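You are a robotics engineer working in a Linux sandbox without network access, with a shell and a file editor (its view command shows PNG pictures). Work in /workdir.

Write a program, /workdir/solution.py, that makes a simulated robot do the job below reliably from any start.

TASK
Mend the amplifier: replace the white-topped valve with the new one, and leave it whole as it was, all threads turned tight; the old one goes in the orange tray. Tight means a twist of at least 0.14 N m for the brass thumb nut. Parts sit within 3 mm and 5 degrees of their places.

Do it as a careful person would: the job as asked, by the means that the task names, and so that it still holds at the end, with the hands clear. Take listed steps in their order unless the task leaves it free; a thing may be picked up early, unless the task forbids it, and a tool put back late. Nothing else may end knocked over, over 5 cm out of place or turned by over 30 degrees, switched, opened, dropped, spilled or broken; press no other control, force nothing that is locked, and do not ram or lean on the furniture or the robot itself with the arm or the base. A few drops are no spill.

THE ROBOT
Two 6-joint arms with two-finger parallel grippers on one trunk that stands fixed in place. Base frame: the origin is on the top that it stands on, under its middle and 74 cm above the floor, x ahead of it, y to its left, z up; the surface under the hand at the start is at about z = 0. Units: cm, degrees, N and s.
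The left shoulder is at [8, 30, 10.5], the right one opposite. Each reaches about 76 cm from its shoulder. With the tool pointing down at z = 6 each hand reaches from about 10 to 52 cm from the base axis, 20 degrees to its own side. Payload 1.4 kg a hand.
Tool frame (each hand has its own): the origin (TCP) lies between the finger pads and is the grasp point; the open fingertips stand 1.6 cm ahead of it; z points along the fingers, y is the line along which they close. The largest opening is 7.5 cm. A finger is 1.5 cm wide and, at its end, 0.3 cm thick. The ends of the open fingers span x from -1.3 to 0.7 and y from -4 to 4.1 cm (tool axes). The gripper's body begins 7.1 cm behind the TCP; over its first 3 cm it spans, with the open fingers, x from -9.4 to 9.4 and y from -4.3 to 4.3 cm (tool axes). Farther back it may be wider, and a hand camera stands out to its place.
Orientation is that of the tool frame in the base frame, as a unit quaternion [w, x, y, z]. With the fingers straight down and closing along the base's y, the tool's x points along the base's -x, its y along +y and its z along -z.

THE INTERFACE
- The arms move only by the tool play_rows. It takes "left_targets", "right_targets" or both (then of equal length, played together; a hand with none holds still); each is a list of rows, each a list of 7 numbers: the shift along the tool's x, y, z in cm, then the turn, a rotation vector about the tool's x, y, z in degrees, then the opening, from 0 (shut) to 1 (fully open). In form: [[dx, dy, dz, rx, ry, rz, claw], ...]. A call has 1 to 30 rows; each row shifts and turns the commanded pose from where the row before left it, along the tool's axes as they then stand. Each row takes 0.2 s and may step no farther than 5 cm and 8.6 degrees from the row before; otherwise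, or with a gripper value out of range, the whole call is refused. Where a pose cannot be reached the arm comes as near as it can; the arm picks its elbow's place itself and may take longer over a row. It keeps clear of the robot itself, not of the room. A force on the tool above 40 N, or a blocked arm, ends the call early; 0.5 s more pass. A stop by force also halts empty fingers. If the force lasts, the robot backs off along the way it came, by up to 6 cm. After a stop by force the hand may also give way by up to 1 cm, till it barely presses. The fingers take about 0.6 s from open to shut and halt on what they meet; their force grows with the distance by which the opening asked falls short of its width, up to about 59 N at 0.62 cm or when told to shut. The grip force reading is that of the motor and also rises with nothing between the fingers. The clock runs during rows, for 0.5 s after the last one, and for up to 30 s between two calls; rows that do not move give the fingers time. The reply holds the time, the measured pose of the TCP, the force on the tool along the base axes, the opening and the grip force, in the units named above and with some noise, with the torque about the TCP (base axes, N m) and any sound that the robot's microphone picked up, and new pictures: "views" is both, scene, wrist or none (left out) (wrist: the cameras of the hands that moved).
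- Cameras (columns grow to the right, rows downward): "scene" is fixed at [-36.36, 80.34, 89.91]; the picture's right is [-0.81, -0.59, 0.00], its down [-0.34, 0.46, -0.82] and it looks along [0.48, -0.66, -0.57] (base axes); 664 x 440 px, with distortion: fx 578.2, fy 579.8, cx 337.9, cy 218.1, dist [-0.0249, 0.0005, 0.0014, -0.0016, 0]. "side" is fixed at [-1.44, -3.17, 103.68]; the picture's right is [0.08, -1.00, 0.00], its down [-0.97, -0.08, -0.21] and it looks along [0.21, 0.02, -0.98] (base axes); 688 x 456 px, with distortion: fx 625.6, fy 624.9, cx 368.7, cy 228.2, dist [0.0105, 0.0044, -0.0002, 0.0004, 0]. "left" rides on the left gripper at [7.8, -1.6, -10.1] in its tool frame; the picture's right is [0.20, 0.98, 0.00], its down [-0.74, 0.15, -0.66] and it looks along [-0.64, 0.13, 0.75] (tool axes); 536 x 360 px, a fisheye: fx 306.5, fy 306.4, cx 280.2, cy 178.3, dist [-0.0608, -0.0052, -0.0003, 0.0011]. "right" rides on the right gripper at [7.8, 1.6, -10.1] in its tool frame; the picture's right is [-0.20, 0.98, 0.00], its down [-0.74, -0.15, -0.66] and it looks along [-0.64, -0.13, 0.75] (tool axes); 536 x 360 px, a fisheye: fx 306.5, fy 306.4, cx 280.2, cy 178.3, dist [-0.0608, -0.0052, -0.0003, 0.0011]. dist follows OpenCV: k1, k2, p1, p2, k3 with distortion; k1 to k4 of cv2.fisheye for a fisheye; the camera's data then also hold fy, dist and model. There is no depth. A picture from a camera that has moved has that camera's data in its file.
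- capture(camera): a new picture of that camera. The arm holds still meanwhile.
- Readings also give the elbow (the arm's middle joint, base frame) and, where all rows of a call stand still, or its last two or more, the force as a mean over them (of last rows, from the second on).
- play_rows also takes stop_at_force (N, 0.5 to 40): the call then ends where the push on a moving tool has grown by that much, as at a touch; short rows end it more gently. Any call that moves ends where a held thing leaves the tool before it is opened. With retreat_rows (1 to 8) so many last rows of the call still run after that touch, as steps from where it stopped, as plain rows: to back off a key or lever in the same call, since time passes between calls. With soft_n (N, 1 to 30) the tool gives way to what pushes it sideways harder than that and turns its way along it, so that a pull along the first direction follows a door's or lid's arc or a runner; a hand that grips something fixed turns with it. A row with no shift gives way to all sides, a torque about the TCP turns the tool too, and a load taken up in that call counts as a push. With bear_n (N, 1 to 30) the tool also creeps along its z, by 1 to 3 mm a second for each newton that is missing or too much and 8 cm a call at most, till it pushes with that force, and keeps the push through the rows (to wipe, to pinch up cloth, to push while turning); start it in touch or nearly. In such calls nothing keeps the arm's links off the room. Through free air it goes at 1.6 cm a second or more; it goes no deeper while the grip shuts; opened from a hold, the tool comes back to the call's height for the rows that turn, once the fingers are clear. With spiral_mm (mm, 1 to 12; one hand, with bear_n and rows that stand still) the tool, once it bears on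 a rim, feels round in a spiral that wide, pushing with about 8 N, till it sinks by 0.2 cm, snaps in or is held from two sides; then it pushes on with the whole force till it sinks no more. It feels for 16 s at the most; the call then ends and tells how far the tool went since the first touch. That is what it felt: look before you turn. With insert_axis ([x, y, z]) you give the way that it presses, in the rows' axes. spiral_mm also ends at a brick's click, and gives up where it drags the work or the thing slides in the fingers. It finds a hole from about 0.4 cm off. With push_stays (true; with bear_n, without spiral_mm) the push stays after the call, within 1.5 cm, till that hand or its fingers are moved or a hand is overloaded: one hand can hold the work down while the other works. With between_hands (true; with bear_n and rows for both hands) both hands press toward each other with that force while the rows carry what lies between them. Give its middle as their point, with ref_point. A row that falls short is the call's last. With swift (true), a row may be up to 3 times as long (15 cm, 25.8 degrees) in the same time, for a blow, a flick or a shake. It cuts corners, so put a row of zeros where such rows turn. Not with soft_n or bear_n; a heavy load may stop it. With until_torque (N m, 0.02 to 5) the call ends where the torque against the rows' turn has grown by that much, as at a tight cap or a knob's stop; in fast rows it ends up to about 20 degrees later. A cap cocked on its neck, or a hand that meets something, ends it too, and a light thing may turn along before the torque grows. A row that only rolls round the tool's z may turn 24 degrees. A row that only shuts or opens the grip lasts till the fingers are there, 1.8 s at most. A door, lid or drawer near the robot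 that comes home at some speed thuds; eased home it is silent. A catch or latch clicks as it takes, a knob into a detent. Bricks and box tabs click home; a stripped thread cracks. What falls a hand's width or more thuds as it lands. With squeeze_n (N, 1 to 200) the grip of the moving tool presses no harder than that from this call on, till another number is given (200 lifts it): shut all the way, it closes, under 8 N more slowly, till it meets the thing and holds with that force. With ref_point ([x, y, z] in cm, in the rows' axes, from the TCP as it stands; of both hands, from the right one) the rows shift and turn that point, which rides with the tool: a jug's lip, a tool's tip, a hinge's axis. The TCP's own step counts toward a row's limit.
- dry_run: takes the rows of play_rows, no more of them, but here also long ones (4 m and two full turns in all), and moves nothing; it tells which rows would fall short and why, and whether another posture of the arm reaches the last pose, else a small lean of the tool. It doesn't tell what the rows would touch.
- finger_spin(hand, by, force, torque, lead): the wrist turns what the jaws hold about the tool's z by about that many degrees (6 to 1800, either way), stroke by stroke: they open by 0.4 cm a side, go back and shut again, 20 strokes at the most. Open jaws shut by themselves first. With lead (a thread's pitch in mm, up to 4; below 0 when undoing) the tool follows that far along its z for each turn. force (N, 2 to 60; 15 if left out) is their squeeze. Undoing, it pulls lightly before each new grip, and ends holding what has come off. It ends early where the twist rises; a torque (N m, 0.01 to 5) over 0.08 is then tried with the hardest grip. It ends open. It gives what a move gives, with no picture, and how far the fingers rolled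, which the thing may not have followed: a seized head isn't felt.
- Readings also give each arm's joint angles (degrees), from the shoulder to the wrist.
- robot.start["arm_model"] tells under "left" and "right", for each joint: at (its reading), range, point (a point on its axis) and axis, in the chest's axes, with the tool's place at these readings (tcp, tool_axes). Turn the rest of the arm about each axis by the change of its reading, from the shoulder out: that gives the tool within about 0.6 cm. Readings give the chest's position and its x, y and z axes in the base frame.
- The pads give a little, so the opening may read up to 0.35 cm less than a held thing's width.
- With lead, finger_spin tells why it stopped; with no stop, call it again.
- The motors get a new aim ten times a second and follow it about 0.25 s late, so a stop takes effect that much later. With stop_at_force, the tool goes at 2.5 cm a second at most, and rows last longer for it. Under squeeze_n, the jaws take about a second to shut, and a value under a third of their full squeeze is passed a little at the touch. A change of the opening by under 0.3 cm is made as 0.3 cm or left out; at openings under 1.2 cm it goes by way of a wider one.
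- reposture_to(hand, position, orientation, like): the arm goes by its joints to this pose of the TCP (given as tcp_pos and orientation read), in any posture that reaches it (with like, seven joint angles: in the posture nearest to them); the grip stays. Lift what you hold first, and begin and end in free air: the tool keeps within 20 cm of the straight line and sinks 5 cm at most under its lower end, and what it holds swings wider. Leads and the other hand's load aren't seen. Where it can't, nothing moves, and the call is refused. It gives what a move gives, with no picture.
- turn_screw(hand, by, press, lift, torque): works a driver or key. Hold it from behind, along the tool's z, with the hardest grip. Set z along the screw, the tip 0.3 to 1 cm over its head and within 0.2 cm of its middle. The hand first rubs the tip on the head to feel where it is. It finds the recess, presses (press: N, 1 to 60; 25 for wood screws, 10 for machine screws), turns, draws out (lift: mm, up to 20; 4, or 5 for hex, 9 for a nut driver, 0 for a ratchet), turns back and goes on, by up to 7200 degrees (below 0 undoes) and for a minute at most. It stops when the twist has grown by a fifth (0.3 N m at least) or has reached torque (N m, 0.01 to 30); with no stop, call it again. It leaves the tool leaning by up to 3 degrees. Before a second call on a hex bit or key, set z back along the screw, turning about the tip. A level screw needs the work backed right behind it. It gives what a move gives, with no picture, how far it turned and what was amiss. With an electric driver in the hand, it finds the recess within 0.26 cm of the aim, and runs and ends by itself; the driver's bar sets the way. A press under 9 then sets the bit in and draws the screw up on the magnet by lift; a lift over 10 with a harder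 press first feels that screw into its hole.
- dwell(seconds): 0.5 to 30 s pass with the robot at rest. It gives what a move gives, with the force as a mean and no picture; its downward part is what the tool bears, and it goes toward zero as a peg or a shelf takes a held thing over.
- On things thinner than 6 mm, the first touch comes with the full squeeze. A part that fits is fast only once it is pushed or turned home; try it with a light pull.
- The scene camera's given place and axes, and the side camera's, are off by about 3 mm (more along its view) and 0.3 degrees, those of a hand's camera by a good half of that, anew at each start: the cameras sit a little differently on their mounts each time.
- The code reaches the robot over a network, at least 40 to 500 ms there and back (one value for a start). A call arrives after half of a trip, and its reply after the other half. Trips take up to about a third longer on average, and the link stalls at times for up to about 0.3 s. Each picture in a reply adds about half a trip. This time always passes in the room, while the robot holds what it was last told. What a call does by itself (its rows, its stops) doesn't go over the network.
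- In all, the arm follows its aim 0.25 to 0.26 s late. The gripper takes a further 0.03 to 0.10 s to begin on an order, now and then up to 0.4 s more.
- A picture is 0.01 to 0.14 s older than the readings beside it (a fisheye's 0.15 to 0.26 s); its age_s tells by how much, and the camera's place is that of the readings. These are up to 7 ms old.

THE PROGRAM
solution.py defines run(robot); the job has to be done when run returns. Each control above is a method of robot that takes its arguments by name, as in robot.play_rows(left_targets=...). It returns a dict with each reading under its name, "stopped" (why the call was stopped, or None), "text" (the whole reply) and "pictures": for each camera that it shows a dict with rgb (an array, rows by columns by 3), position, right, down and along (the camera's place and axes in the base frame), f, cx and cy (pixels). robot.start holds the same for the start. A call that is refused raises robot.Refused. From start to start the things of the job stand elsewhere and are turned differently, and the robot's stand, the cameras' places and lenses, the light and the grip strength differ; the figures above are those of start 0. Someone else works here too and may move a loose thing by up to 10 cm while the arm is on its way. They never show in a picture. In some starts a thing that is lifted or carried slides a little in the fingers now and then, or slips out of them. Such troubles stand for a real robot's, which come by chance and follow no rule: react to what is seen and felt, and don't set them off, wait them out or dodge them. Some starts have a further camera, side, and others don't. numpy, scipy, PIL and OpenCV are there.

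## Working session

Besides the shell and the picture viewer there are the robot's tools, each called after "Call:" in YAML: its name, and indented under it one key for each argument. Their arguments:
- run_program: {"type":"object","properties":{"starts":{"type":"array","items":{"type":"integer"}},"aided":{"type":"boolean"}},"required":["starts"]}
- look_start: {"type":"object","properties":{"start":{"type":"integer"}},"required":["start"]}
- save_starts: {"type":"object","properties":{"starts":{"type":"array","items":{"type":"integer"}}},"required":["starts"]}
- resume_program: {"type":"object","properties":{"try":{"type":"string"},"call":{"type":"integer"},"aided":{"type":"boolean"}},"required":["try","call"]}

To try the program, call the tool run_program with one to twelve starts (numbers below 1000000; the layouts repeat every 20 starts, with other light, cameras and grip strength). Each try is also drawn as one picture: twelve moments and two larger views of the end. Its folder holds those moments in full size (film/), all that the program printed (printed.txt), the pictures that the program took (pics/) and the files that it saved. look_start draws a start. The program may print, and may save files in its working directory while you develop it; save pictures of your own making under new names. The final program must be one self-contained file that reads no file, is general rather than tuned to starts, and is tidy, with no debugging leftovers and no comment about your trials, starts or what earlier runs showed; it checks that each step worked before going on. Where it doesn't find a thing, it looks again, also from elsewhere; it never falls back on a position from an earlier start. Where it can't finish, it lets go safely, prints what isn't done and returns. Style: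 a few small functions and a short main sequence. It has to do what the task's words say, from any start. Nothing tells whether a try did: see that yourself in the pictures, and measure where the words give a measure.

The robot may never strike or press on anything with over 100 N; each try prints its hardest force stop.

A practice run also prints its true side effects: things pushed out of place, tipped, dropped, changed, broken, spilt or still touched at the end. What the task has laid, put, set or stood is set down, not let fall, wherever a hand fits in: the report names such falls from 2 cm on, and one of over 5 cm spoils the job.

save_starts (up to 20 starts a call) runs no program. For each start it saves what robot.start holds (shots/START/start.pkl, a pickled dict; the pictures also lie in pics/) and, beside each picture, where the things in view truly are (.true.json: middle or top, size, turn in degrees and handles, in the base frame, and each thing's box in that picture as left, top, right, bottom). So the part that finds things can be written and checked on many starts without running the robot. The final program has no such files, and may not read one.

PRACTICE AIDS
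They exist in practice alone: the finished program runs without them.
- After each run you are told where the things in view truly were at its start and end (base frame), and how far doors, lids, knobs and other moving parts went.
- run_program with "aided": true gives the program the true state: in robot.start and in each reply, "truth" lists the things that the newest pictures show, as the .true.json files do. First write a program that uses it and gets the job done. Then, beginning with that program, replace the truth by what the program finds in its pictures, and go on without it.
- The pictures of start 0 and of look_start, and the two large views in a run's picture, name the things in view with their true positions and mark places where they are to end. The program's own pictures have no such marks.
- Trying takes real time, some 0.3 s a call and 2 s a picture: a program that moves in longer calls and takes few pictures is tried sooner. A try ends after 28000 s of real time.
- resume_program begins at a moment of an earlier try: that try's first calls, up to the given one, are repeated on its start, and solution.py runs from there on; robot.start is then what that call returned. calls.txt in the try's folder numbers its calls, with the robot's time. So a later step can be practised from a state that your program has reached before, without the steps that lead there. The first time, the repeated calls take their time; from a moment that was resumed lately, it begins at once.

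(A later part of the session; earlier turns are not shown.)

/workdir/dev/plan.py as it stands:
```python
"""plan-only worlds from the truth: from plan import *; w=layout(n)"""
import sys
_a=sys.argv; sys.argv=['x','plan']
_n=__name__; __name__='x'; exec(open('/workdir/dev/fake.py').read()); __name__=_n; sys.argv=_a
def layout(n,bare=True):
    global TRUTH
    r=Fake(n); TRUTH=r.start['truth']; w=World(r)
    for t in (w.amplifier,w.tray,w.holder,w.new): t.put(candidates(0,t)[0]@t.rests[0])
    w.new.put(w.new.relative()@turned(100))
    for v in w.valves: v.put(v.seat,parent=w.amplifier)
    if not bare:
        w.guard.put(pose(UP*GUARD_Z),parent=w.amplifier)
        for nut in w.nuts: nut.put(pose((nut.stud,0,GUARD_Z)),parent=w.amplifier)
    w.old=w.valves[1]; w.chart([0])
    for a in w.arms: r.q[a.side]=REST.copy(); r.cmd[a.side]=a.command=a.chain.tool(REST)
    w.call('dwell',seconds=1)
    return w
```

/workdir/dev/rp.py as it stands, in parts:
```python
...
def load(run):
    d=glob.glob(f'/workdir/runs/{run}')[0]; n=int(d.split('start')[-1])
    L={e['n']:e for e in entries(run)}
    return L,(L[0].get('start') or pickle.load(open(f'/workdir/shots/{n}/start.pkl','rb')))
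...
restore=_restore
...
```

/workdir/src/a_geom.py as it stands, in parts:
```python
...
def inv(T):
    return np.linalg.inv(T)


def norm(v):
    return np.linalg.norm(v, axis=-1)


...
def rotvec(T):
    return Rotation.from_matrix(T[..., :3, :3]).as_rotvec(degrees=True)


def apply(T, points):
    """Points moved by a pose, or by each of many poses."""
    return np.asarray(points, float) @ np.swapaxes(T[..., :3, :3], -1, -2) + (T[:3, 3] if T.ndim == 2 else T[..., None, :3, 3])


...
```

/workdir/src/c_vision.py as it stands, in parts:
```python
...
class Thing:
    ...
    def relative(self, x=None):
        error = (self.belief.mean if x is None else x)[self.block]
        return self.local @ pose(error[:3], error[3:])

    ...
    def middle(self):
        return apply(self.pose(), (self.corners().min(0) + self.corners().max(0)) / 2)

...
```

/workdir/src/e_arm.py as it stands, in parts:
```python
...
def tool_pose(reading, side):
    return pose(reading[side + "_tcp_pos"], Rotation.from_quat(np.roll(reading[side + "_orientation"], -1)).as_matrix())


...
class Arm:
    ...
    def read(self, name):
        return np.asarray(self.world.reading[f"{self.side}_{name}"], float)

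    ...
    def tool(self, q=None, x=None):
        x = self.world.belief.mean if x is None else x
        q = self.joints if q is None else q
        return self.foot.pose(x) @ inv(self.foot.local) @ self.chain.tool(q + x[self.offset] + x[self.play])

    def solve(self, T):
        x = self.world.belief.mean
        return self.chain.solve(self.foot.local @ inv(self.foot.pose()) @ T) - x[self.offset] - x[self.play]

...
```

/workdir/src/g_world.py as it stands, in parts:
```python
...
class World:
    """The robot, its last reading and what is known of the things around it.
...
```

Call:
run_program:
  starts: [10,14,15,17,18,19,23,24,26,29,32,33]
  aided: true

```text
start 10: the program ran to its end; ended at 2458 s after 1352 calls; force stops 1, the hardest at 40 N; side effects: none; picture: runs/020_start10/film.png
truly, at the start (base frame, cm): valve amplifier middle [16.5, 2.9, 8.0], turned -95.0 degrees; valve guard middle [13.3, 3.2, 14.1], turned -95.0 degrees; valve middle [13.7, 8.2, 8.8], turned -95.0 degrees; valve middle [31.4, -2.6, 1.5], turned -69.0 degrees; valve middle [12.8, -1.8, 8.8], turned -95.0 degrees; brass thumb nut middle [14.1, 12.9, 15.5], turned -95.0 degrees; brass thumb nut middle [12.4, -6.4, 15.5], turned -95.0 degrees; white-topped valve middle [13.3, 3.2, 8.8], turned -95.0 degrees; orange tray top [27.7, 25.0, 0.4], turned -90.0 degrees; orange tray middle [27.7, 25.0, 1.4], turned -90.0 degrees; microphone grille middle [27.7, 42.0, 2.4], turned -90.0 degrees; valve holder middle [26.7, -17.0, 1.7], turned 90.0 degrees; orange rubber damper middle [19.7, 43.0, 0.4], turned -90.0 degrees; blue microphone sleeve middle [27.7, 50.0, 3.3], turned -90.0 degrees; microphone capsule middle [12.7, 43.0, 1.1], turned -90.0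 degrees; yellow foam liner middle [19.7, 50.0, 1.5], turned -90.0 degrees
truly, at the end (base frame, cm): valve amplifier middle [16.5, 3.0, 8.0], turned -95.0 degrees; valve guard middle [13.2, 3.2, 14.1], turned -95.0 degrees; valve middle [13.7, 8.2, 8.8], turned -95.0 degrees; valve middle [13.3, 3.2, 8.8], turned -95.0 degrees; valve middle [12.8, -1.7, 8.8], turned -95.0 degrees; brass thumb nut middle [14.1, 12.9, 15.5], turned -32.0 degrees; brass thumb nut middle [12.4, -6.4, 15.5], turned -26.0 degrees; white-topped valve middle [28.9, 25.7, 1.9], turned -68.0 degrees; orange tray top [27.7, 25.0, 0.4], turned -90.0 degrees; orange tray middle [27.7, 25.0, 1.4], turned -90.0 degrees; valve holder middle [26.7, -17.0, 1.7], turned 90.0 degrees; amplifier leaflet middle [47.6, 4.0, 13.3], turned -90.0 degrees; microphone grille middle [27.7, 42.0, 2.4], turned -90.0 degrees; orange rubber damper middle [19.7, 43.0, 0.4], turned -90.0 degrees; blue microphone sleeve middle [27.7, 50.0, 3.3], turned -90.0 degrees; yellow foam liner middle [19.7, 50.0, 1.5], turned -90.0 degrees
truly, parts that move: valve amplifier volume knob turns from -135 (shut) to 135 (open) degrees: 0 at the start, 0 to 0 on the way, 0 at the end
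#849 the thumb nut does not get tight
The new valve is in, the guard is on, both nuts are tight and the old valve lies in the tray.

start 14: the program ran to its end; ended at 856 s after 436 calls; force stops 0; side effects: none; picture: runs/020_start14/film.png
truly, at the start (base frame, cm): valve amplifier middle [22.8, 5.2, 8.0], turned -95.0 degrees; valve guard middle [19.6, 5.5, 14.1], turned -95.0 degrees; valve middle [20.1, 10.5, 8.8], turned -95.0 degrees; valve middle [34.7, -11.1, 1.5], turned -150.0 degrees; valve middle [19.1, 0.6, 8.8], turned -95.0 degrees; brass thumb nut middle [20.5, 15.2, 15.5], turned -95.0 degrees; brass thumb nut middle [18.7, -4.1, 15.5], turned -95.0 degrees; white-topped valve middle [19.6, 5.5, 8.8], turned -95.0 degrees; orange tray top [25.5, 23.1, 0.4], turned 93.0 degrees; microphone grille middle [32.7, 42.0, 2.4], turned -90.0 degrees; valve holder middle [31.7, -17.0, 1.7], turned 90.0 degrees; orange tray middle [25.5, 23.1, 1.4], turned 93.0 degrees; orange rubber damper middle [24.7, 43.0, 0.4], turned -90.0 degrees; blue microphone sleeve middle [32.7, 50.0, 3.3], turned -90.0 degrees; yellow foam liner middle [24.7, 50.0, 1.5], turned -90.0 degrees; microphone capsule middle [17.7, 43.0, 1.1], turned -90.0 degrees
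truly, at the end (base frame, cm): valve amplifier middle [22.8, 5.2, 8.0], turned -95.0 degrees; valve guard middle [21.2, -24.1, 0.7], turned 113.0 degrees; valve middle [20.1, 10.5, 8.8], turned -95.0 degrees; valve middle [34.7, -11.1, 1.5], turned -150.0 degrees; valve middle [19.1, 0.6, 8.8], turned -95.0 degrees; brass thumb nut middle [41.6, 30.9, 0.8], turned -7.0 degrees; brass thumb nut middle [34.8, -28.0, 0.8], turned 17.0 degrees; white-topped valve middle [35.5, 22.6, 1.5], turned -135.0 degrees; orange tray top [25.5, 22.6, 0.4], turned 94.0 degrees; valve holder middle [31.7, -17.0, 1.7], turned 90.0 degrees; orange tray middle [25.5, 22.6, 1.4], turned 94.0 degrees; microphone grille middle [32.7, 42.0, 2.4], turned -90.0 degrees; orange rubber damper middle [24.7, 43.0, 0.4], turned -90.0 degrees; amplifier leaflet middle [51.5, -0.3, 13.3], turned -92.0 degrees; microphone capsule middle [17.7, 43.0, 1.1], turned -90.0 degrees; blue microphone sleeve middle [32.7, 50.0, 3.3], turned -90.0 degrees
truly, parts that move: valve amplifier volume knob turns from -135 (shut) to 135 (open) degrees: 0 at the start, 0 to 0 on the way, -0 at the end
#330 no free way for the left arm
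#346 no free way for the left arm
#362 the left arm was stopped on its way
#380 no free way for the left arm
#397 the left arm was stopped on its way
#413 no free way for the left arm
The amplifier is not mended; stopped at put in tray: no free way for the left arm.

start 15: the program ran to its end; ended at 1788 s after 1024 calls; force stops 0; side effects: none; picture: runs/020_start15/film.png
truly, at the start (base frame, cm): valve amplifier middle [19.6, 1.4, 8.0], turned -76.0 degrees; valve guard middle [16.5, 0.7, 14.1], turned -76.0 degrees; valve middle [15.4, 5.5, 8.8], turned -76.0 degrees; valve middle [21.2, -21.7, 1.5], turned 118.0 degrees; valve middle [17.7, -4.2, 8.8], turned -76.0 degrees; brass thumb nut middle [14.3, 10.1, 15.5], turned -76.0 degrees; brass thumb nut middle [18.8, -8.7, 15.5], turned -76.0 degrees; white-topped valve middle [16.5, 0.7, 8.8], turned -76.0 degrees; orange tray top [35.3, 8.8, 0.4], turned 175.0 degrees; microphone grille middle [32.7, 37.0, 2.4], turned -90.0 degrees; valve holder middle [31.7, -22.0, 1.7], turned 90.0 degrees; blue microphone sleeve middle [32.7, 45.0, 3.3], turned -90.0 degrees; orange rubber damper middle [24.7, 38.0, 0.4], turned -90.0 degrees; yellow foam liner middle [24.7, 45.0, 1.5], turned -90.0 degrees; orange tray middle [35.3, 8.8, 1.4], turned 175.0 degrees; microphone capsule middle [17.7, 38.0, 1.1], turned -90.0 degrees
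truly, at the end (base frame, cm): valve amplifier middle [19.6, 1.4, 8.0], turned -76.0 degrees; valve guard middle [16.5, 0.6, 14.1], turned -77.0 degrees; valve middle [15.4, 5.6, 8.8], turned -76.0 degrees; valve middle [16.5, 0.7, 8.8], turned -77.0 degrees; valve middle [17.7, -4.2, 8.8], turned -76.0 degrees; brass thumb nut middle [14.3, 10.1, 15.5], turned -6.0 degrees; brass thumb nut middle [18.8, -8.7, 15.5], turned 170.0 degrees; white-topped valve middle [37.7, 8.5, 1.9], turned 176.0 degrees; orange tray top [35.3, 8.8, 0.4], turned 175.0 degrees; valve holder middle [31.7, -22.0, 1.7], turned 90.0 degrees; microphone grille middle [32.7, 37.0, 2.4], turned -90.0 degrees; valve amplifier volume knob middle [14.2, -8.9, 2.7], turned to -0.0 degrees (shut -135.0, open 135.0); orange tray middle [35.3, 8.8, 1.4], turned 175.0 degrees; orange rubber damper middle [24.7, 38.0, 0.4], turned -90.0 degrees; blue microphone sleeve middle [32.7, 45.0, 3.3], turned -90.0 degrees; amplifier leaflet middle [53.4, -4.3, 13.3], turned -90.0 degrees
truly, parts that move: valve amplifier volume knob turns from -135 (shut) to 135 (open) degrees: 0 at the start, 0 to 0 on the way, -0 at the end
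The new valve is in, the guard is on, both nuts are tight and the old valve lies in the tray.

start 17: the program ran to its end; ended at 1427 s after 791 calls; force stops 0; side effects: none; picture: runs/020_start17/film.png
truly, at the start (base frame, cm): valve amplifier middle [27.7, -1.1, 8.0], turned -96.0 degrees; valve guard middle [24.5, -0.7, 14.1], turned -96.0 degrees; valve middle [25.0, 4.3, 8.8], turned -96.0 degrees; valve middle [42.7, -1.8, 1.5], turned -23.0 degrees; valve middle [23.9, -5.7, 8.8], turned -96.0 degrees; brass thumb nut middle [25.5, 8.9, 15.5], turned -96.0 degrees; brass thumb nut middle [23.4, -10.4, 15.5], turned -96.0 degrees; white-topped valve middle [24.5, -0.7, 8.8], turned -96.0 degrees; orange tray top [44.0, 20.0, 0.4], turned 177.0 degrees; orange tray middle [44.0, 20.0, 1.4], turned 177.0 degrees; microphone grille middle [42.7, 47.0, 2.4], turned -90.0 degrees; valve holder middle [41.7, -12.0, 1.7], turned 90.0 degrees; orange rubber damper middle [34.7, 48.0, 0.4], turned -90.0 degrees; microphone capsule middle [27.7, 48.0, 1.1], turned -90.0 degrees; green circuit board middle [29.0, -52.0, 2.9], turned -90.0 degrees; blue microphone sleeve middle [42.7, 55.0, 3.3], turned -90.0 degrees
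truly, at the end (base frame, cm): valve amplifier middle [27.7, -1.1, 8.0], turned -96.0 degrees; valve guard middle [24.5, -0.8, 14.1], turned -96.0 degrees; valve middle [25.0, 4.3, 8.8], turned -96.0 degrees; valve middle [24.5, -0.7, 8.8], turned -97.0 degrees; valve middle [23.9, -5.7, 8.8], turned -96.0 degrees; brass thumb nut middle [25.5, 8.9, 15.5], turned -108.0 degrees; brass thumb nut middle [23.4, -10.4, 15.7], turned 5.0 degrees; white-topped valve middle [41.5, 19.4, 1.9], turned 177.0 degrees; orange tray top [44.0, 20.0, 0.4], turned 177.0 degrees; valve holder middle [41.7, -12.0, 1.7], turned 90.0 degrees; valve amplifier volume knob middle [19.0, -9.0, 2.7], turned to 0.0 degrees (shut -135.0, open 135.0); orange tray middle [44.0, 20.0, 1.4], turned 177.0 degrees; microphone capsule middle [27.7, 48.0, 1.1], turned -90.0 degrees; microphone grille middle [42.7, 47.0, 2.4], turned -90.0 degrees; orange rubber damper middle [34.7, 48.0, 0.4], turned -90.0 degrees; yellow drum pad middle [14.0, -45.0, 0.8], turned -87.0 degrees
truly, parts that move: valve amplifier volume knob turns from -135 (shut) to 135 (open) degrees: 0 at the start, 0 to 0 on the way, 0 at the end
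#415 the guard slipped out of the fingers
#431 the guard is not where it was
The new valve is in, the guard is on, both nuts are tight and the old valve lies in the tray.

start 18: the program ran to its end; ended at 1789 s after 1083 calls; force stops 0; side effects: none; picture: runs/020_start18/film.png
truly, at the start (base frame, cm): valve amplifier middle [26.6, 0.5, 8.0], turned -63.0 degrees; valve guard middle [23.8, -1.0, 14.1], turned -63.0 degrees; valve middle [21.5, 3.5, 8.8], turned -63.0 degrees; valve middle [44.7, -1.7, 1.5], turned -40.0 degrees; valve middle [26.1, -5.4, 8.8], turned -63.0 degrees; brass thumb nut middle [19.4, 7.7, 15.5], turned -63.0 degrees; brass thumb nut middle [28.2, -9.6, 15.5], turned -63.0 degrees; white-topped valve middle [23.8, -1.0, 8.8], turned -63.0 degrees; orange tray top [42.7, 20.0, 0.4], turned -90.0 degrees; microphone grille middle [42.7, 37.0, 2.4], turned -90.0 degrees; valve holder middle [41.7, -22.0, 1.7], turned 90.0 degrees; orange tray middle [42.7, 20.0, 1.4], turned -90.0 degrees; orange rubber damper middle [34.7, 38.0, 0.4], turned -90.0 degrees; blue microphone sleeve middle [42.7, 45.0, 3.3], turned -90.0 degrees; microphone capsule middle [27.7, 38.0, 1.1], turned -90.0 degrees; yellow foam liner middle [34.7, 45.0, 1.5], turned -90.0 degrees
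truly, at the end (base frame, cm): valve amplifier middle [26.6, 0.5, 8.0], turned -63.0 degrees; valve guard middle [23.7, -1.1, 14.1], turned -63.0 degrees; valve middle [21.5, 3.5, 8.8], turned -63.0 degrees; valve middle [23.8, -1.0, 8.8], turned -63.0 degrees; valve middle [26.0, -5.4, 8.8], turned -63.0 degrees; brass thumb nut middle [19.4, 7.7, 15.5], turned -72.0 degrees; brass thumb nut middle [28.2, -9.6, 15.5], turned 164.0 degrees; white-topped valve middle [43.1, 21.0, 1.9], turned -108.0 degrees; orange tray top [42.7, 20.0, 0.4], turned -90.0 degrees; valve holder middle [41.7, -22.0, 1.7], turned 90.0 degrees; valve amplifier volume knob middle [23.7, -10.9, 2.7], turned to -0.0 degrees (shut -135.0, open 135.0); microphone capsule middle [27.7, 38.0, 1.1], turned -90.0 degrees; orange tray middle [42.7, 20.0, 1.4], turned -90.0 degrees; microphone grille middle [42.7, 37.0, 2.4], turned -90.0 degrees; orange rubber damper middle [34.7, 38.0, 0.4], turned -90.0 degrees; yellow foam liner middle [34.7, 45.0, 1.5], turned -90.0 degrees
truly, parts that move: valve amplifier volume knob turns from -135 (shut) to 135 (open) degrees: 0 at the start, 0 to 0 on the way, -0 at the end
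The new valve is in, the guard is on, both nuts are tight and the old valve lies in the tray.

start 19: the program ran to its end; ended at 2343 s after 1452 calls; force stops 0; side effects: none; picture: runs/020_start19/film.png
truly, at the start (base frame, cm): valve amplifier middle [22.3, -7.5, 8.0], turned -129.0 degrees; valve guard middle [19.8, -5.5, 14.1], turned -129.0 degrees; valve middle [22.9, -1.6, 8.8], turned -129.0 degrees; valve middle [40.1, -10.6, 1.5], turned -134.0 degrees; valve middle [16.6, -9.3, 8.8], turned -129.0 degrees; brass thumb nut middle [25.9, 2.1, 15.5], turned -129.0 degrees; brass thumb nut middle [13.7, -13.0, 15.5], turned -129.0 degrees; white-topped valve middle [19.8, -5.5, 8.8], turned -129.0 degrees; orange tray top [37.7, 15.0, 0.4], turned -90.0 degrees; microphone grille middle [37.7, 32.0, 2.4], turned -90.0 degrees; valve holder middle [36.7, -27.0, 1.7], turned 90.0 degrees; blue microphone sleeve middle [37.7, 40.0, 3.3], turned -90.0 degrees; orange rubber damper middle [29.7, 33.0, 0.4], turned -90.0 degrees; yellow foam liner middle [29.7, 40.0, 1.5], turned -90.0 degrees; orange tray middle [37.7, 15.0, 1.4], turned -90.0 degrees; microphone capsule middle [22.7, 33.0, 1.1], turned -90.0 degrees
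truly, at the end (base frame, cm): valve amplifier middle [22.2, -7.5, 8.0], turned -129.0 degrees; valve guard middle [19.7, -5.5, 14.1], turned -129.0 degrees; valve middle [22.9, -1.6, 8.8], turned -129.0 degrees; valve middle [19.8, -5.5, 8.8], turned -129.0 degrees; valve middle [16.6, -9.3, 8.8], turned -129.0 degrees; brass thumb nut middle [25.9, 2.1, 15.5], turned -71.0 degrees; brass thumb nut middle [13.6, -13.0, 15.5], turned 83.0 degrees; white-topped valve middle [38.8, 15.4, 1.9], turned -63.0 degrees; orange tray top [37.7, 15.0, 0.4], turned -90.0 degrees; valve holder middle [36.7, -27.0, 1.7], turned 90.0 degrees; microphone grille middle [37.7, 32.0, 2.4], turned -90.0 degrees; microphone capsule middle [22.7, 33.0, 1.1], turned -90.0 degrees; orange rubber damper middle [29.7, 33.0, 0.4], turned -90.0 degrees; orange tray middle [37.7, 15.0, 1.4], turned -90.0 degrees; blue microphone sleeve middle [37.7, 40.0, 3.3], turned -90.0 degrees; yellow foam liner middle [29.7, 40.0, 1.5], turned -90.0 degrees
truly, parts that move: valve amplifier volume knob turns from -135 (shut) to 135 (open) degrees: 0 at the start, 0 to 0 on the way, -0 at the end
#1162 the thumb nut does not get tight
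The new valve is in, the guard is on, both nuts are tight and the old valve lies in the tray.

start 23: the program ran to its end; ended at 1675 s after 878 calls; force stops 0; side effects: none; picture: runs/020_start23/film.png
truly, at the start (base frame, cm): valve amplifier middle [16.2, 5.1, 8.0], turned -80.0 degrees; valve guard middle [13.1, 4.5, 14.1], turned -80.0 degrees; valve middle [12.2, 9.4, 8.8], turned -80.0 degrees; valve middle [23.8, -12.4, 1.5], turned -99.0 degrees; valve middle [14.0, -0.4, 8.8], turned -80.0 degrees; brass thumb nut middle [11.3, 14.0, 15.5], turned -80.0 degrees; brass thumb nut middle [14.8, -5.1, 15.5], turned -80.0 degrees; white-topped valve middle [13.1, 4.5, 8.8], turned -80.0 degrees; orange tray top [32.7, 20.0, 0.4], turned -90.0 degrees; microphone grille middle [32.7, 37.0, 2.4], turned -90.0 degrees; valve holder middle [31.7, -22.0, 1.7], turned 90.0 degrees; orange tray middle [32.7, 20.0, 1.4], turned -90.0 degrees; blue microphone sleeve middle [32.7, 45.0, 3.3], turned -90.0 degrees; orange rubber damper middle [24.7, 38.0, 0.4], turned -90.0 degrees; yellow foam liner middle [24.7, 45.0, 1.5], turned -90.0 degrees; microphone capsule middle [17.7, 38.0, 1.1], turned -90.0 degrees
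truly, at the end (base frame, cm): valve amplifier middle [16.2, 5.1, 8.0], turned -80.0 degrees; valve guard middle [13.1, 4.6, 14.1], turned -80.0 degrees; valve middle [12.2, 9.4, 8.8], turned -80.0 degrees; valve middle [13.1, 4.5, 8.8], turned -80.0 degrees; valve middle [14.0, -0.4, 8.8], turned -80.0 degrees; brass thumb nut middle [11.3, 14.0, 15.7], turned 18.0 degrees; brass thumb nut middle [14.8, -5.1, 15.5], turned 23.0 degrees; white-topped valve middle [33.8, 19.2, 1.9], turned -113.0 degrees; orange tray top [32.7, 20.0, 0.4], turned -90.0 degrees; valve holder middle [31.7, -22.0, 1.7], turned 90.0 degrees; orange tray middle [32.7, 20.0, 1.4], turned -90.0 degrees; microphone grille middle [32.7, 37.0, 2.4], turned -90.0 degrees; orange rubber damper middle [24.7, 38.0, 0.4], turned -90.0 degrees; blue microphone sleeve middle [32.7, 45.0, 3.3], turned -90.0 degrees; microphone capsule middle [17.7, 38.0, 1.1], turned -90.0 degrees; amplifier leaflet middle [51.5, -2.0, 13.3], turned -90.0 degrees
truly, parts that move: valve amplifier volume knob turns from -135 (shut) to 135 (open) degrees: 0 at the start, 0 to 0 on the way, -0 at the end
The new valve is in, the guard is on, both nuts are tight and the old valve lies in the tray.

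start 24: the program ran to its end; ended at 1815 s after 1164 calls; force stops 0; side effects: none; picture: runs/020_start24/film.png
truly, at the start (base frame, cm): valve amplifier middle [17.7, -6.2, 8.0], turned -83.0 degrees; valve guard middle [14.6, -6.6, 14.1], turned -83.0 degrees; valve middle [14.0, -1.6, 8.8], turned -83.0 degrees; valve middle [17.7, 20.8, 1.5], turned 31.0 degrees; valve middle [15.1, -11.6, 8.8], turned -83.0 degrees; brass thumb nut middle [13.5, 3.0, 15.5], turned -83.0 degrees; brass thumb nut middle [15.7, -16.2, 15.5], turned -83.0 degrees; white-topped valve middle [14.6, -6.6, 8.8], turned -83.0 degrees; orange tray top [30.8, 24.1, 0.4], turned -84.0 degrees; orange tray middle [30.8, 24.1, 1.4], turned -84.0 degrees; microphone grille middle [32.7, 47.0, 2.4], turned -90.0 degrees; valve holder middle [31.7, -12.0, 1.7], turned 90.0 degrees; amplifier leaflet middle [51.5, 10.8, 13.3], turned -94.0 degrees; orange rubber damper middle [24.7, 48.0, 0.4], turned -90.0 degrees; blue microphone sleeve middle [32.7, 55.0, 3.3], turned -90.0 degrees; yellow foam liner middle [24.7, 55.0, 1.5], turned -90.0 degrees
truly, at the end (base frame, cm): valve amplifier middle [17.7, -6.3, 8.0], turned -84.0 degrees; valve guard middle [14.5, -6.5, 14.1], turned -84.0 degrees; valve middle [14.0, -1.6, 8.8], turned -84.0 degrees; valve middle [14.5, -6.6, 8.8], turned -83.0 degrees; valve middle [15.1, -11.6, 8.8], turned -84.0 degrees; brass thumb nut middle [13.5, 3.0, 15.5], turned -38.0 degrees; brass thumb nut middle [15.6, -16.2, 15.5], turned 1.0 degrees; white-topped valve middle [31.5, 22.2, 1.9], turned 105.0 degrees; orange tray top [30.8, 24.1, 0.4], turned -84.0 degrees; orange tray middle [30.8, 24.1, 1.4], turned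 -84.0 degrees; valve holder middle [31.7, -12.0, 1.7], turned 90.0 degrees; amplifier leaflet middle [51.5, 10.8, 13.3], turned -94.0 degrees; valve amplifier volume knob middle [11.0, -15.9, 2.7], turned to 0.0 degrees (shut -135.0, open 135.0); microphone grille middle [32.7, 47.0, 2.4], turned -90.0 degrees; orange rubber damper middle [24.7, 48.0, 0.4], turned -90.0 degrees; microphone capsule middle [17.7, 48.0, 1.1], turned -90.0 degrees
truly, parts that move: valve amplifier volume knob turns from -135 (shut) to 135 (open) degrees: 0 at the start, 0 to 0 on the way, 0 at the end
#1113 the thumb nut does not get tight
The new valve is in, the guard is on, both nuts are tight and the old valve lies in the tray.

start 26: the program ran to its end; ended at 1282 s after 725 calls; force stops 0; side effects: none; picture: runs/020_start26/film.png
truly, at the start (base frame, cm): valve amplifier middle [17.9, 3.6, 8.0], turned -85.0 degrees; valve guard middle [14.8, 3.4, 14.1], turned -85.0 degrees; valve middle [14.4, 8.4, 8.8], turned -85.0 degrees; valve middle [31.2, 3.3, 1.5], turned 176.0 degrees; valve middle [15.2, -1.6, 8.8], turned -85.0 degrees; brass thumb nut middle [14.0, 13.1, 15.5], turned -85.0 degrees; brass thumb nut middle [15.5, -6.3, 15.5], turned -85.0 degrees; white-topped valve middle [14.8, 3.4, 8.8], turned -85.0 degrees; orange tray top [27.7, 25.0, 0.4], turned -90.0 degrees; orange tray middle [27.7, 25.0, 1.4], turned -90.0 degrees; microphone grille middle [27.7, 42.0, 2.4], turned -90.0 degrees; valve holder middle [26.7, -17.0, 1.7], turned 90.0 degrees; blue microphone sleeve middle [27.7, 50.0, 3.3], turned -90.0 degrees; orange rubber damper middle [19.7, 43.0, 0.4], turned -90.0 degrees; amplifier leaflet middle [47.8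, -0.9, 13.3], turned -88.0 degrees; yellow foam liner middle [19.7, 50.0, 1.5], turned -90.0 degrees
truly, at the end (base frame, cm): valve amplifier middle [17.9, 3.6, 8.0], turned -85.0 degrees; valve guard middle [14.7, 3.4, 14.1], turned -86.0 degrees; valve middle [14.4, 8.4, 8.8], turned -85.0 degrees; valve middle [14.8, 3.4, 8.8], turned -85.0 degrees; valve middle [15.2, -1.6, 8.8], turned -85.0 degrees; brass thumb nut middle [14.0, 13.1, 15.5], turned 85.0 degrees; brass thumb nut middle [15.5, -6.3, 15.5], turned -78.0 degrees; white-topped valve middle [27.6, 25.6, 1.9], turned -69.0 degrees; orange tray top [27.7, 25.0, 0.4], turned -90.0 degrees; orange tray middle [27.7, 25.0, 1.4], turned -90.0 degrees; valve holder middle [26.7, -17.0, 1.7], turned 90.0 degrees; microphone grille middle [27.7, 42.0, 2.4], turned -90.0 degrees; amplifier leaflet middle [47.8, -0.9, 13.3], turned -88.0 degrees; orange rubber damper middle [19.7, 43.0, 0.4], turned -90.0 degrees; blue microphone sleeve middle [27.7, 50.0, 3.3], turned -90.0 degrees; valve amplifier volume knob middle [10.9, -5.7, 2.7], turned to -0.0 degrees (shut -135.0, open 135.0)
truly, parts that move: valve amplifier volume knob turns from -135 (shut) to 135 (open) degrees: 0 at the start, 0 to 0 on the way, -0 at the end
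The new valve is in, the guard is on, both nuts are tight and the old valve lies in the tray.

start 29: the program ran to its end; ended at 2648 s after 1520 calls; force stops 0; side effects: none; picture: runs/020_start29/film.png
truly, at the start (base frame, cm): valve amplifier middle [17.6, 6.2, 8.0], turned -76.0 degrees; valve guard middle [14.5, 5.5, 14.1], turned -76.0 degrees; valve middle [13.2, 10.3, 8.8], turned -76.0 degrees; valve middle [27.0, -11.9, 1.5], turned -112.0 degrees; valve middle [15.7, 0.6, 8.8], turned -76.0 degrees; brass thumb nut middle [12.0, 14.8, 15.5], turned -76.0 degrees; brass thumb nut middle [16.9, -3.9, 15.5], turned -76.0 degrees; white-topped valve middle [14.5, 5.4, 8.8], turned -76.0 degrees; orange tray top [27.7, 25.0, 0.4], turned -90.0 degrees; valve holder middle [26.7, -17.0, 1.7], turned 90.0 degrees; orange tray middle [27.7, 25.0, 1.4], turned -90.0 degrees; microphone grille middle [27.7, 42.0, 2.4], turned -90.0 degrees; blue microphone sleeve middle [27.7, 50.0, 3.3], turned -90.0 degrees; orange rubber damper middle [19.7, 43.0, 0.4], turned -90.0 degrees; amplifier leaflet middle [44.6, -4.3, 13.3], turned -90.0 degrees; yellow foam liner middle [19.7, 50.0, 1.5], turned -90.0 degrees
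truly, at the end (base frame, cm): valve amplifier middle [17.5, 6.3, 8.0], turned -76.0 degrees; valve guard middle [14.4, 5.5, 14.1], turned -76.0 degrees; valve middle [13.2, 10.4, 8.8], turned -76.0 degrees; valve middle [14.4, 5.5, 8.8], turned -76.0 degrees; valve middle [15.6, 0.7, 8.8], turned -76.0 degrees; brass thumb nut middle [12.1, 14.9, 15.5], turned -60.0 degrees; brass thumb nut middle [16.8, -3.9, 15.5], turned -166.0 degrees; white-topped valve middle [28.9, 25.5, 1.9], turned -71.0 degrees; orange tray top [27.7, 25.0, 0.4], turned -90.0 degrees; orange tray middle [27.7, 25.0, 1.4], turned -90.0 degrees; valve holder middle [26.7, -17.0, 1.7], turned 90.0 degrees; amplifier leaflet middle [44.6, -4.3, 13.3], turned -90.0 degrees; microphone grille middle [27.7, 42.0, 2.4], turned -90.0 degrees; orange rubber damper middle [19.7, 43.0, 0.4], turned -90.0 degrees; blue microphone sleeve middle [27.7, 50.0, 3.3], turned -90.0 degrees; valve amplifier volume knob middle [12.2, -4.1, 2.7], turned to -0.0 degrees (shut -135.0, open 135.0)
truly, parts that move: valve amplifier volume knob turns from -135 (shut) to 135 (open) degrees: 0 at the start, 0 to 0 on the way, -0 at the end
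#963 the thumb nut does not get tight
The new valve is in, the guard is on, both nuts are tight and the old valve lies in the tray.

start 32: the program ran to its end; ended at 1757 s after 1108 calls; force stops 0; side effects: none; picture: runs/020_start32/film.png
truly, at the start (base frame, cm): valve amplifier middle [22.6, 8.1, 8.0], turned -67.0 degrees; valve guard middle [19.6, 6.9, 14.1], turned -67.0 degrees; valve middle [17.7, 11.4, 8.8], turned -67.0 degrees; valve middle [44.9, -11.5, 1.5], turned 148.0 degrees; valve middle [21.6, 2.3, 8.8], turned -67.0 degrees; brass thumb nut middle [15.8, 15.8, 15.5], turned -67.0 degrees; brass thumb nut middle [23.5, -2.1, 15.5], turned -67.0 degrees; white-topped valve middle [19.6, 6.9, 8.8], turned -67.0 degrees; orange tray top [32.7, 30.0, 0.4], turned -90.0 degrees; orange tray middle [32.7, 30.0, 1.4], turned -90.0 degrees; amplifier leaflet middle [51.8, 17.6, 13.3], turned -88.0 degrees; microphone grille middle [32.7, 47.0, 2.4], turned -90.0 degrees; valve holder middle [31.7, -12.0, 1.7], turned 90.0 degrees; orange rubber damper middle [24.7, 48.0, 0.4], turned -90.0 degrees; blue microphone sleeve middle [32.7, 55.0, 3.3], turned -90.0 degrees; microphone capsule middle [17.7, 48.0, 1.1], turned -90.0 degrees
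truly, at the end (base frame, cm): valve amplifier middle [22.6, 8.1, 8.0], turned -67.0 degrees; valve guard middle [19.6, 6.9, 14.1], turned -67.0 degrees; valve middle [17.6, 11.4, 8.8], turned -67.0 degrees; valve middle [19.6, 6.8, 8.8], turned -67.0 degrees; valve middle [21.6, 2.3, 8.8], turned -67.0 degrees; brass thumb nut middle [15.8, 15.8, 15.5], turned 151.0 degrees; brass thumb nut middle [23.5, -2.1, 15.5], turned -26.0 degrees; white-topped valve middle [33.1, 27.5, 1.9], turned -91.0 degrees; orange tray top [32.7, 29.9, 0.4], turned -90.0 degrees; valve holder middle [31.7, -12.0, 1.7], turned 90.0 degrees; amplifier leaflet middle [51.8, 17.6, 13.3], turned -88.0 degrees; orange tray middle [32.7, 29.9, 1.4], turned -90.0 degrees; valve amplifier volume knob middle [18.9, -3.0, 2.7], turned to 0.0 degrees (shut -135.0, open 135.0); microphone grille middle [32.7, 47.0, 2.4], turned -90.0 degrees; orange rubber damper middle [24.7, 48.0, 0.4], turned -90.0 degrees; microphone capsule middle [17.7, 48.0, 1.1], turned -90.0 degrees
truly, parts that move: valve amplifier volume knob turns from -135 (shut) to 135 (open) degrees: 0 at the start, 0 to 0 on the way, 0 at the end
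The new valve is in, the guard is on, both nuts are tight and the old valve lies in the tray.

start 33: the program ran to its end; ended at 1099 s after 549 calls; force stops 0; side effects: none; picture: runs/020_start33/film.png
truly, at the start (base frame, cm): valve amplifier middle [31.5, -3.6, 8.0], turned -79.0 degrees; valve guard middle [28.3, -4.2, 14.1], turned -79.0 degrees; valve middle [27.4, 0.7, 8.8], turned -79.0 degrees; valve middle [46.7, -7.9, 1.5], turned 26.0 degrees; valve middle [29.3, -9.1, 8.8], turned -79.0 degrees; brass thumb nut middle [26.5, 5.3, 15.5], turned -79.0 degrees; brass thumb nut middle [30.2, -13.7, 15.5], turned -79.0 degrees; white-topped valve middle [28.3, -4.2, 8.8], turned -79.0 degrees; orange tray top [42.7, 20.0, 0.4], turned -90.0 degrees; microphone grille middle [42.7, 37.0, 2.4], turned -90.0 degrees; valve holder middle [41.7, -22.0, 1.7], turned 90.0 degrees; orange tray middle [42.7, 20.0, 1.4], turned -90.0 degrees; orange rubber damper middle [34.7, 38.0, 0.4], turned -90.0 degrees; blue microphone sleeve middle [42.7, 45.0, 3.3], turned -90.0 degrees; microphone capsule middle [27.7, 38.0, 1.1], turned -90.0 degrees; yellow foam liner middle [34.7, 45.0, 1.5], turned -90.0 degrees
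truly, at the end (base frame, cm): valve amplifier middle [31.5, -3.6, 8.0], turned -79.0 degrees; valve guard middle [26.7, -42.0, 0.7], turned -178.0 degrees; valve middle [27.4, 0.7, 8.8], turned -79.0 degrees; valve middle [28.3, -4.2, 8.8], turned -79.0 degrees; valve middle [29.3, -9.1, 8.8], turned -79.0 degrees; brass thumb nut middle [25.9, 17.3, 0.8], turned 143.0 degrees; brass thumb nut middle [27.1, -24.1, 0.8], turned -17.0 degrees; white-topped valve middle [42.8, 18.1, 1.9], turned 86.0 degrees; orange tray top [42.8, 20.0, 0.4], turned -90.0 degrees; valve amplifier volume knob middle [25.6, -13.7, 2.7], turned to -0.0 degrees (shut -135.0, open 135.0); valve holder middle [41.7, -22.0, 1.7], turned 90.0 degrees; microphone capsule middle [27.7, 38.0, 1.1], turned -90.0 degrees; orange tray middle [42.8, 20.0, 1.4], turned -90.0 degrees; microphone grille middle [42.7, 37.0, 2.4], turned -90.0 degrees; orange rubber damper middle [34.7, 38.0, 0.4], turned -90.0 degrees; yellow foam liner middle [34.7, 45.0, 1.5], turned -90.0 degrees
truly, parts that move: valve amplifier volume knob turns from -135 (shut) to 135 (open) degrees: 0 at the start, 0 to 0 on the way, -0 at the end
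#332 the tray is not where it was
#360 no free way for the right arm
#471 the guard is not where it was
#484 no way to bring the guard to its place
#498 no way to bring the guard to its place
#511 no way to bring the guard to its place
#524 no way to bring the guard to its place
#537 no way to bring the guard to its place
The amplifier is not mended; stopped at put guard on: no way to bring the guard to its place.
```

```bash
cd /workdir/dev
cat > tw.py <<'E'
"""tw.py run...: compact view of the strokes"""
import sys,re
for run in sys.argv[1:]:
    t=open(f'/workdir/runs/{run}/log.txt').read()
    for part in t.split('===== ')[1:]:
        S=re.findall(r'stroke (\w)\w+ (\d+) h (\S+)',part)
        if not S: continue
        tw=re.findall(r'twist (\S+)',part.split('stroke')[-2]) if 'put_nut' in part else []
        print(run[9:],part.split()[0],S[0][0],'n',len(S),'len',S[0][1],S[len(S)//2][1],S[-1][1],'h',' '.join('%d'%(100*float(s[2])) for s in S[::max(1,len(S)//12)]),'| last',S[-1][2],'tw',' '.join('%d'%(100*float(x)) for x in tw))
E
python3 tw.py 020_start{17,23,10,19,24,29,15,18,26,32}; tail -qn1 ../runs/020_*/log.txt | tr '\n' ';'
```

```text
17 take_off l n 15 len 22 20 20 h -1 3 8 13 17 22 28 31 36 39 45 50 53 56 60 | last 0.60 tw 
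17 take_off r n 15 len 31 20 20 h 4 8 13 16 21 26 30 36 41 43 46 50 53 60 62 | last 0.62 tw 
17 put_nut_on l n 17 len 20 20 21 h 65 61 57 54 51 45 41 36 32 30 25 19 15 9 4 1 3 | last 0.03 tw 13 18 19 22 23
17 put_nut_on r n 12 len 19 19 21 h 59 56 56 51 45 41 37 33 28 22 16 20 | last 0.20 tw 26 26
23 take_off l n 22 len 15 15 13 h 0 1 4 8 9 11 14 17 20 24 27 30 33 36 40 43 45 47 49 52 54 57 | last 0.58 tw 
23 take_off r n 17 len 19 18 17 h 2 8 11 15 18 23 24 28 30 34 39 43 47 50 54 56 60 | last 0.60 tw 
23 put_nut_on l n 19 len 13 13 15 h 61 60 57 54 53 48 47 45 42 39 37 34 31 26 23 21 18 14 15 | last 0.15 tw 21 33 33
23 put_nut_on r n 18 len 19 19 21 h 60 57 54 51 48 41 37 35 28 25 21 17 12 9 4 -1 -2 0 | last -0.00 tw 4 5 10 18 20 22 21 28 28
10 take_off l n 13 len 31 27 25 h 3 6 11 18 23 28 36 41 45 50 56 60 64 | last 0.64 tw 
10 take_off r n 12 len 31 27 22 h 1 6 12 18 24 33 39 43 49 54 57 65 | last 0.65 tw 
10 put_nut_on l n 40 len 25 29 30 h 63 56 41 26 12 8 5 5 4 2 2 1 2 -2 | last -0.02 tw 1 -6 -9 -5
10 put_nut_on l n 18 len 30 30 30 h 0 0 0 2 1 2 3 3 2 3 2 0 1 1 0 -1 0 3 | last 0.03 tw 25 17 11 6 8 11 14 16 19 22 25
10 put_nut_on r n 20 len 21 29 31 h 61 57 55 49 45 43 37 30 24 18 10 3 0 -2 -2 -1 -3 -4 -4 2 | last 0.02 tw 18 25 24
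19 take_off l n 19 len 17 16 17 h -1 2 7 10 13 19 21 23 26 30 33 36 40 44 45 50 53 56 60 | last 0.60 tw 
19 take_off r n 18 len 19 17 16 h -1 2 9 13 14 18 21 24 28 32 37 39 43 45 49 51 56 57 | last 0.58 tw 
19 put_nut_on r n 20 len 17 17 17 h 61 56 54 51 47 43 40 38 34 31 28 24 20 17 13 11 7 2 1 1 | last 0.01 tw 15 23 21 18 18 15 13 16 19 25 28
19 put_nut_on r n 40 len 18 18 18 h 62 55 45 37 25 14 4 1 4 2 1 1 -1 -2 | last -0.02 tw -10 -4 -3 -10
19 put_nut_on r n 17 len 17 18 18 h -1 0 1 0 -1 -1 -1 -1 -1 -2 -1 -2 -2 -3 -2 -1 4 | last 0.04 tw 9 16 22 28
24 take_off r n 17 len 21 20 18 h 1 7 11 16 18 24 28 31 36 43 46 49 52 54 59 62 62 | last 0.62 tw 
24 take_off r n 19 len 17 17 17 h 0 3 7 10 15 17 20 24 27 28 33 37 40 43 46 49 54 59 67 | last 0.67 tw 
24 put_nut_on l n 17 len 19 18 20 h 64 60 55 51 48 46 42 38 35 27 22 16 15 9 6 2 1 | last 0.01 tw 3 6 6 14 14 12 18 20 26 24
24 put_nut_on r n 40 len 15 17 16 h 63 55 45 33 23 15 1 -2 -2 -2 -3 -3 -4 -5 | last -0.05 tw 1 6 12 17 21 22 11 12 12 1 -1
24 put_nut_on r n 3 len 17 16 16 h -3 -4 -3 | last -0.03 tw 3 6 14 15 26 27
29 take_off l n 23 len 15 15 15 h 0 2 5 8 10 13 16 18 21 26 28 31 35 37 41 43 46 48 51 53 61 59 67 | last 0.67 tw 
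29 take_off r n 17 len 18 17 17 h 3 4 8 12 16 20 24 27 30 34 37 40 44 48 51 54 59 | last 0.59 tw 
29 put_nut_on l n 40 len 14 16 15 h 60 53 41 37 30 19 11 3 2 0 -1 -1 0 -4 | last -0.04 tw 1 5 13 6 14 5 -2
29 put_nut_on l n 25 len 15 15 15 h -2 -3 -1 -4 -4 -3 -4 -4 -4 -5 -4 -6 -1 | last -0.01 tw 8 10 12 18 22 28
29 put_nut_on r n 19 len 17 17 19 h 59 57 54 51 48 45 41 38 33 31 27 22 20 16 13 9 6 1 2 | last 0.02 tw 9 11 12 17 15 24 26
15 take_off l n 19 len 19 19 17 h 0 4 5 11 12 18 22 26 31 36 39 41 44 50 50 55 59 59 61 | last 0.61 tw 
15 take_off r n 11 len 32 32 32 h 7 13 20 26 33 41 46 52 57 64 67 | last 0.67 tw 
15 put_nut_on l n 20 len 16 17 17 h 59 61 59 55 52 48 46 41 40 35 28 28 25 22 16 11 7 5 2 4 | last 0.04 tw 12 17 8 15 11 14 18 19 25 22
15 put_nut_on r n 28 len 31 31 31 h 59 47 36 21 5 0 -1 -3 -5 -4 -7 -5 -5 -9 | last 0.02 tw 20 20 15 11 13 10 8 16 22 25 26
18 take_off l n 13 len 31 22 19 h -2 2 8 17 21 28 32 37 42 48 52 57 61 | last 0.61 tw 
18 take_off r n 11 len 31 31 31 h 1 7 13 19 27 35 41 48 54 57 60 | last 0.60 tw 
18 put_nut_on l n 16 len 19 21 23 h 62 57 55 51 49 42 39 35 28 25 23 17 14 8 3 3 | last 0.03 tw 24 28
18 put_nut_on r n 40 len 31 31 31 h 57 43 22 -4 -6 -9 -8 -8 -6 -12 -8 -7 -10 0 | last 0.00 tw 10 21 12 10 16 18 24 22
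26 take_off l n 15 len 26 22 19 h -3 2 8 14 19 25 30 30 36 40 46 51 54 52 59 | last 0.59 tw 
26 take_off r n 12 len 31 31 31 h 0 5 11 17 24 30 37 43 49 56 55 63 | last 0.63 tw 
26 put_nut_on l n 16 len 20 21 23 h 60 61 56 56 54 49 46 40 37 32 28 19 14 11 7 7 | last 0.07 tw 20 21 22 23
26 put_nut_on r n 11 len 31 31 31 h 56 51 48 41 34 28 18 15 9 2 2 | last 0.02 tw 13 19 21 21 22 26
32 take_off l n 33 len 10 12 10 h 3 7 11 17 20 27 32 36 41 45 48 52 56 59 63 66 64 | last 0.64 tw 
32 take_off r n 15 len 26 21 19 h 4 9 13 16 21 24 28 32 36 40 44 49 53 56 60 | last 0.60 tw 
32 put_nut_on l n 29 len 10 11 9 h 64 61 56 54 48 44 39 35 31 25 19 13 10 7 7 | last 0.07 tw 26 28
32 put_nut_on r n 16 len 20 20 23 h 62 59 56 51 45 45 38 36 32 28 21 18 13 7 0 -1 | last -0.01 tw 2 8 5 14 13 11 1 7 12 16 17 23 25
cpu 155 s, memory 403 MB;cpu 134 s, memory 373 MB;cpu 168 s, memory 346 MB;cpu 127 s, memory 357 MB;cpu 132 s, memory 410 MB;cpu 190 s, memory 421 MB;cpu 122 s, memory 345 MB;cpu 131 s, memory 360 MB;cpu 128 s, memory 358 MB;cpu 164 s, memory 337 MB;cpu 173 s, memory 396 MB;cpu 128 s, memory 488 MB;
```

```bash
cd /workdir/dev; grep -h "heard\|stopped in" ../runs/020_*/log.txt | grep -v "pop\|snap" | cut -c1-170; cat > t2.py <<'E'
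from rp import *
def tests(run):
    L,st=load(run)
    class R: start=st
    w=World(R); out=[]; cur=None; lastfit=None
    for n,e in L.items():
        if not n: continue
        a=e['args']; r=e['reply']
        if 'fits' in e:
            lastfit=e
            if out and 'after' not in out[-1]: out[-1]['after']=yaw(e,out[-1]['c'])
        if a.get('squeeze_n')==45:
            s='left' if 'left_targets' in a else 'right'; restore(w,lastfit['fits'][-1]['state']); arm=w.arms[s=='right']
            nut=min(w.nuts,key=lambda t:norm(t.middle()-arm.tool()[:3,3])); c=nut.middle()
            cur=dict(n=n,s=s,c=c,h=nut.relative()[2,3]-14.8,before=yaw(lastfit,c),steps=[]); out.append(cur)
        elif 'squeeze_n' in a: cur=None
        if cur:
            q=arm.chain.solve(tool_pose(r,s)); T=arm.tool(q); F=np.array(r[s+'_force']); M=r[s+'_moment']+np.cross(T[:3,3]-c,F)/100
            cur['steps'].append(dict(q=q,T=T,F=F,M=M,g=r[s+'_grasp_force'],w=r[s+'_gripper_width'],off=apply(inv(T),c)))
    return out
def yaw(e,c):
    t=[x for x in e['reply']['truth'] if x['name']=='brass thumb nut' and 'centre' in x and norm(x['centre']-c)<2]
    return t[0]['yaw'] if t else np.nan
if __name__=='__main__':
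  for run,sl in (('020_start17',slice(-2,None)),('020_start23',slice(0,2)),('020_start18',slice(3,16)),('020_start10',slice(0,16))):
    print(run)
    for t in tests(run)[sl]:
        S=t['steps']; print(t['n'],t['s'][0],'h%.2f'%t['h'],'yaw',t['before'],'g',S[0]['g'],'Mz',' '.join('%d'%(100*s['M'][2]) for s in S),'| Fy',' '.join('%d'%(s['F']@s['T'][:3,1]) for s in S[:6]),'| turned %.0f'%rotvec(S[-1]['T']@inv(S[0]['T']))[2])
E
python3 t2.py
```

```text
  #995 play_rows 1754.7 ['stopped in row 30 (right hand): the held thing left the tool; the commanded pose is now the measured one']
  #415 play_rows 812.7 ['stopped in row 7 (left hand): the held thing left the tool; the commanded pose is now the measured one']
  #1057 play_rows 1759.5 ['stopped in row 1 (right hand): the held thing left the tool; the commanded pose is now the measured one']
  #1305 play_rows 2282.9 ['stopped in row 15 (left hand): the held thing left the tool; the commanded pose is now the measured one']
020_start17
663 l h0.01 yaw -106.0 g 41.4 Mz -8 6 15 19 35 21 | Fy -6 2 3 2 0 3 | turned -13
779 r h0.16 yaw 9.0 g 41.3 Mz 0 2 9 | Fy -1 4 2 | turned -5
020_start23
675 l h0.14 yaw 26.0 g 41.1 Mz -9 14 5 8 | Fy 3 -3 0 -1 | turned -8
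802 r h0.17 yaw -68.0 g 42.8 Mz 9 3 9 8 11 | Fy -4 0 2 1 0 | turned -12
020_start18
675 r h0.15 yaw -30.0 g 40.9 Mz -11 10 11 6 8 | Fy -2 3 5 7 2 | turned -12
687 r h0.07 yaw 90.0 g 41.0 Mz -3 4 3 11 8 | Fy 0 4 1 4 4 | turned -12
698 r h-0.01 yaw -149.0 g 41.3 Mz 3 12 10 11 15 | Fy -4 3 6 3 4 | turned -12
709 r h-0.02 yaw -171.0 g 42.0 Mz -1 33 38 26 31 23 24 15 | Fy -2 9 0 4 1 9 | turned -20
724 r h-0.02 yaw -176.0 g 41.4 Mz -2 32 36 36 28 25 23 21 | Fy -4 0 3 6 4 4 | turned -20
740 r h-0.04 yaw 180.0 g 41.1 Mz 8 25 31 39 34 27 30 27 20 16 | Fy 1 4 4 4 3 4 | turned -26
757 r h-0.04 yaw 178.0 g 41.7 Mz 0 21 24 34 33 30 26 23 23 | Fy -1 3 4 4 5 5 | turned -23
774 r h-0.05 yaw 176.0 g 41.5 Mz -2 18 36 33 45 42 27 30 25 25 | Fy 0 7 1 5 6 1 | turned -26
791 r h-0.09 yaw 174.0 g 41.1 Mz 2 18 32 23 40 46 39 40 26 25 19 | Fy -1 4 0 3 6 3 | turned -29
809 r h-0.08 yaw 173.0 g 41.5 Mz -8 14 28 26 31 32 38 34 37 25 23 15 | Fy -3 3 3 6 4 3 | turned -32
828 r h-0.04 yaw 171.0 g 42.0 Mz -7 21 18 23 29 | Fy -4 4 2 4 3 | turned -10
839 r h-0.08 yaw 171.0 g 41.8 Mz -2 16 19 31 28 | Fy 1 4 3 7 4 | turned -10
850 r h-0.05 yaw 170.0 g 41.5 Mz -6 21 16 23 30 | Fy 0 4 3 3 4 | turned -10
020_start10
517 l h0.16 yaw 46.0 g 42.4 Mz -11 8 10 11 8 | Fy -4 1 5 1 4 | turned -12
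528 l h0.12 yaw 3.0 g 41.7 Mz -2 28 27 31 37 12 26 9 | Fy 0 2 1 3 0 0 | turned -20
542 l h0.10 yaw -5.0 g 41.6 Mz -9 30 35 42 32 | Fy -4 3 3 0 2 | turned -10
553 l h0.09 yaw -7.0 g 41.5 Mz -4 30 29 51 26 29 41 28 27 | Fy 0 5 4 0 2 2 | turned -22
571 l h0.08 yaw -9.0 g 41.6 Mz -7 20 23 19 35 | Fy 1 4 3 3 4 | turned -9
582 l h0.07 yaw -10.0 g 41.9 Mz 5 7 21 27 29 | Fy -4 0 4 4 4 | turned -10
593 l h0.07 yaw -11.0 g 41.6 Mz -8 20 26 32 47 | Fy -2 2 2 3 2 | turned -10
604 l h0.05 yaw -12.0 g 42.3 Mz 0 17 28 24 18 | Fy -1 3 1 2 0 | turned -10
616 l h0.07 yaw -12.0 g 41.3 Mz -9 26 15 21 27 | Fy 2 0 2 1 4 | turned -10
627 l h0.08 yaw -13.0 g 41.4 Mz -3 12 19 22 24 | Fy -1 3 3 2 2 | turned -10
638 l h0.05 yaw -13.0 g 41.6 Mz 0 16 19 22 36 | Fy 0 3 3 3 5 | turned -10
649 l h0.04 yaw -14.0 g 41.3 Mz -2 18 18 21 24 | Fy 0 4 1 2 0 | turned -10
660 l h0.03 yaw -14.0 g 41.4 Mz 2 30 13 20 20 | Fy 0 3 1 2 1 | turned -10
671 l h0.05 yaw -14.0 g 42.4 Mz -10 26 22 25 30 | Fy 0 5 5 1 3 | turned -11
682 l h0.05 yaw -15.0 g 42.0 Mz 4 29 23 26 24 | Fy -2 3 2 2 5 | turned -11
693 l h0.05 yaw -15.0 g 41.2 Mz -7 20 17 23 23 | Fy -2 3 1 1 2 | turned -10
```

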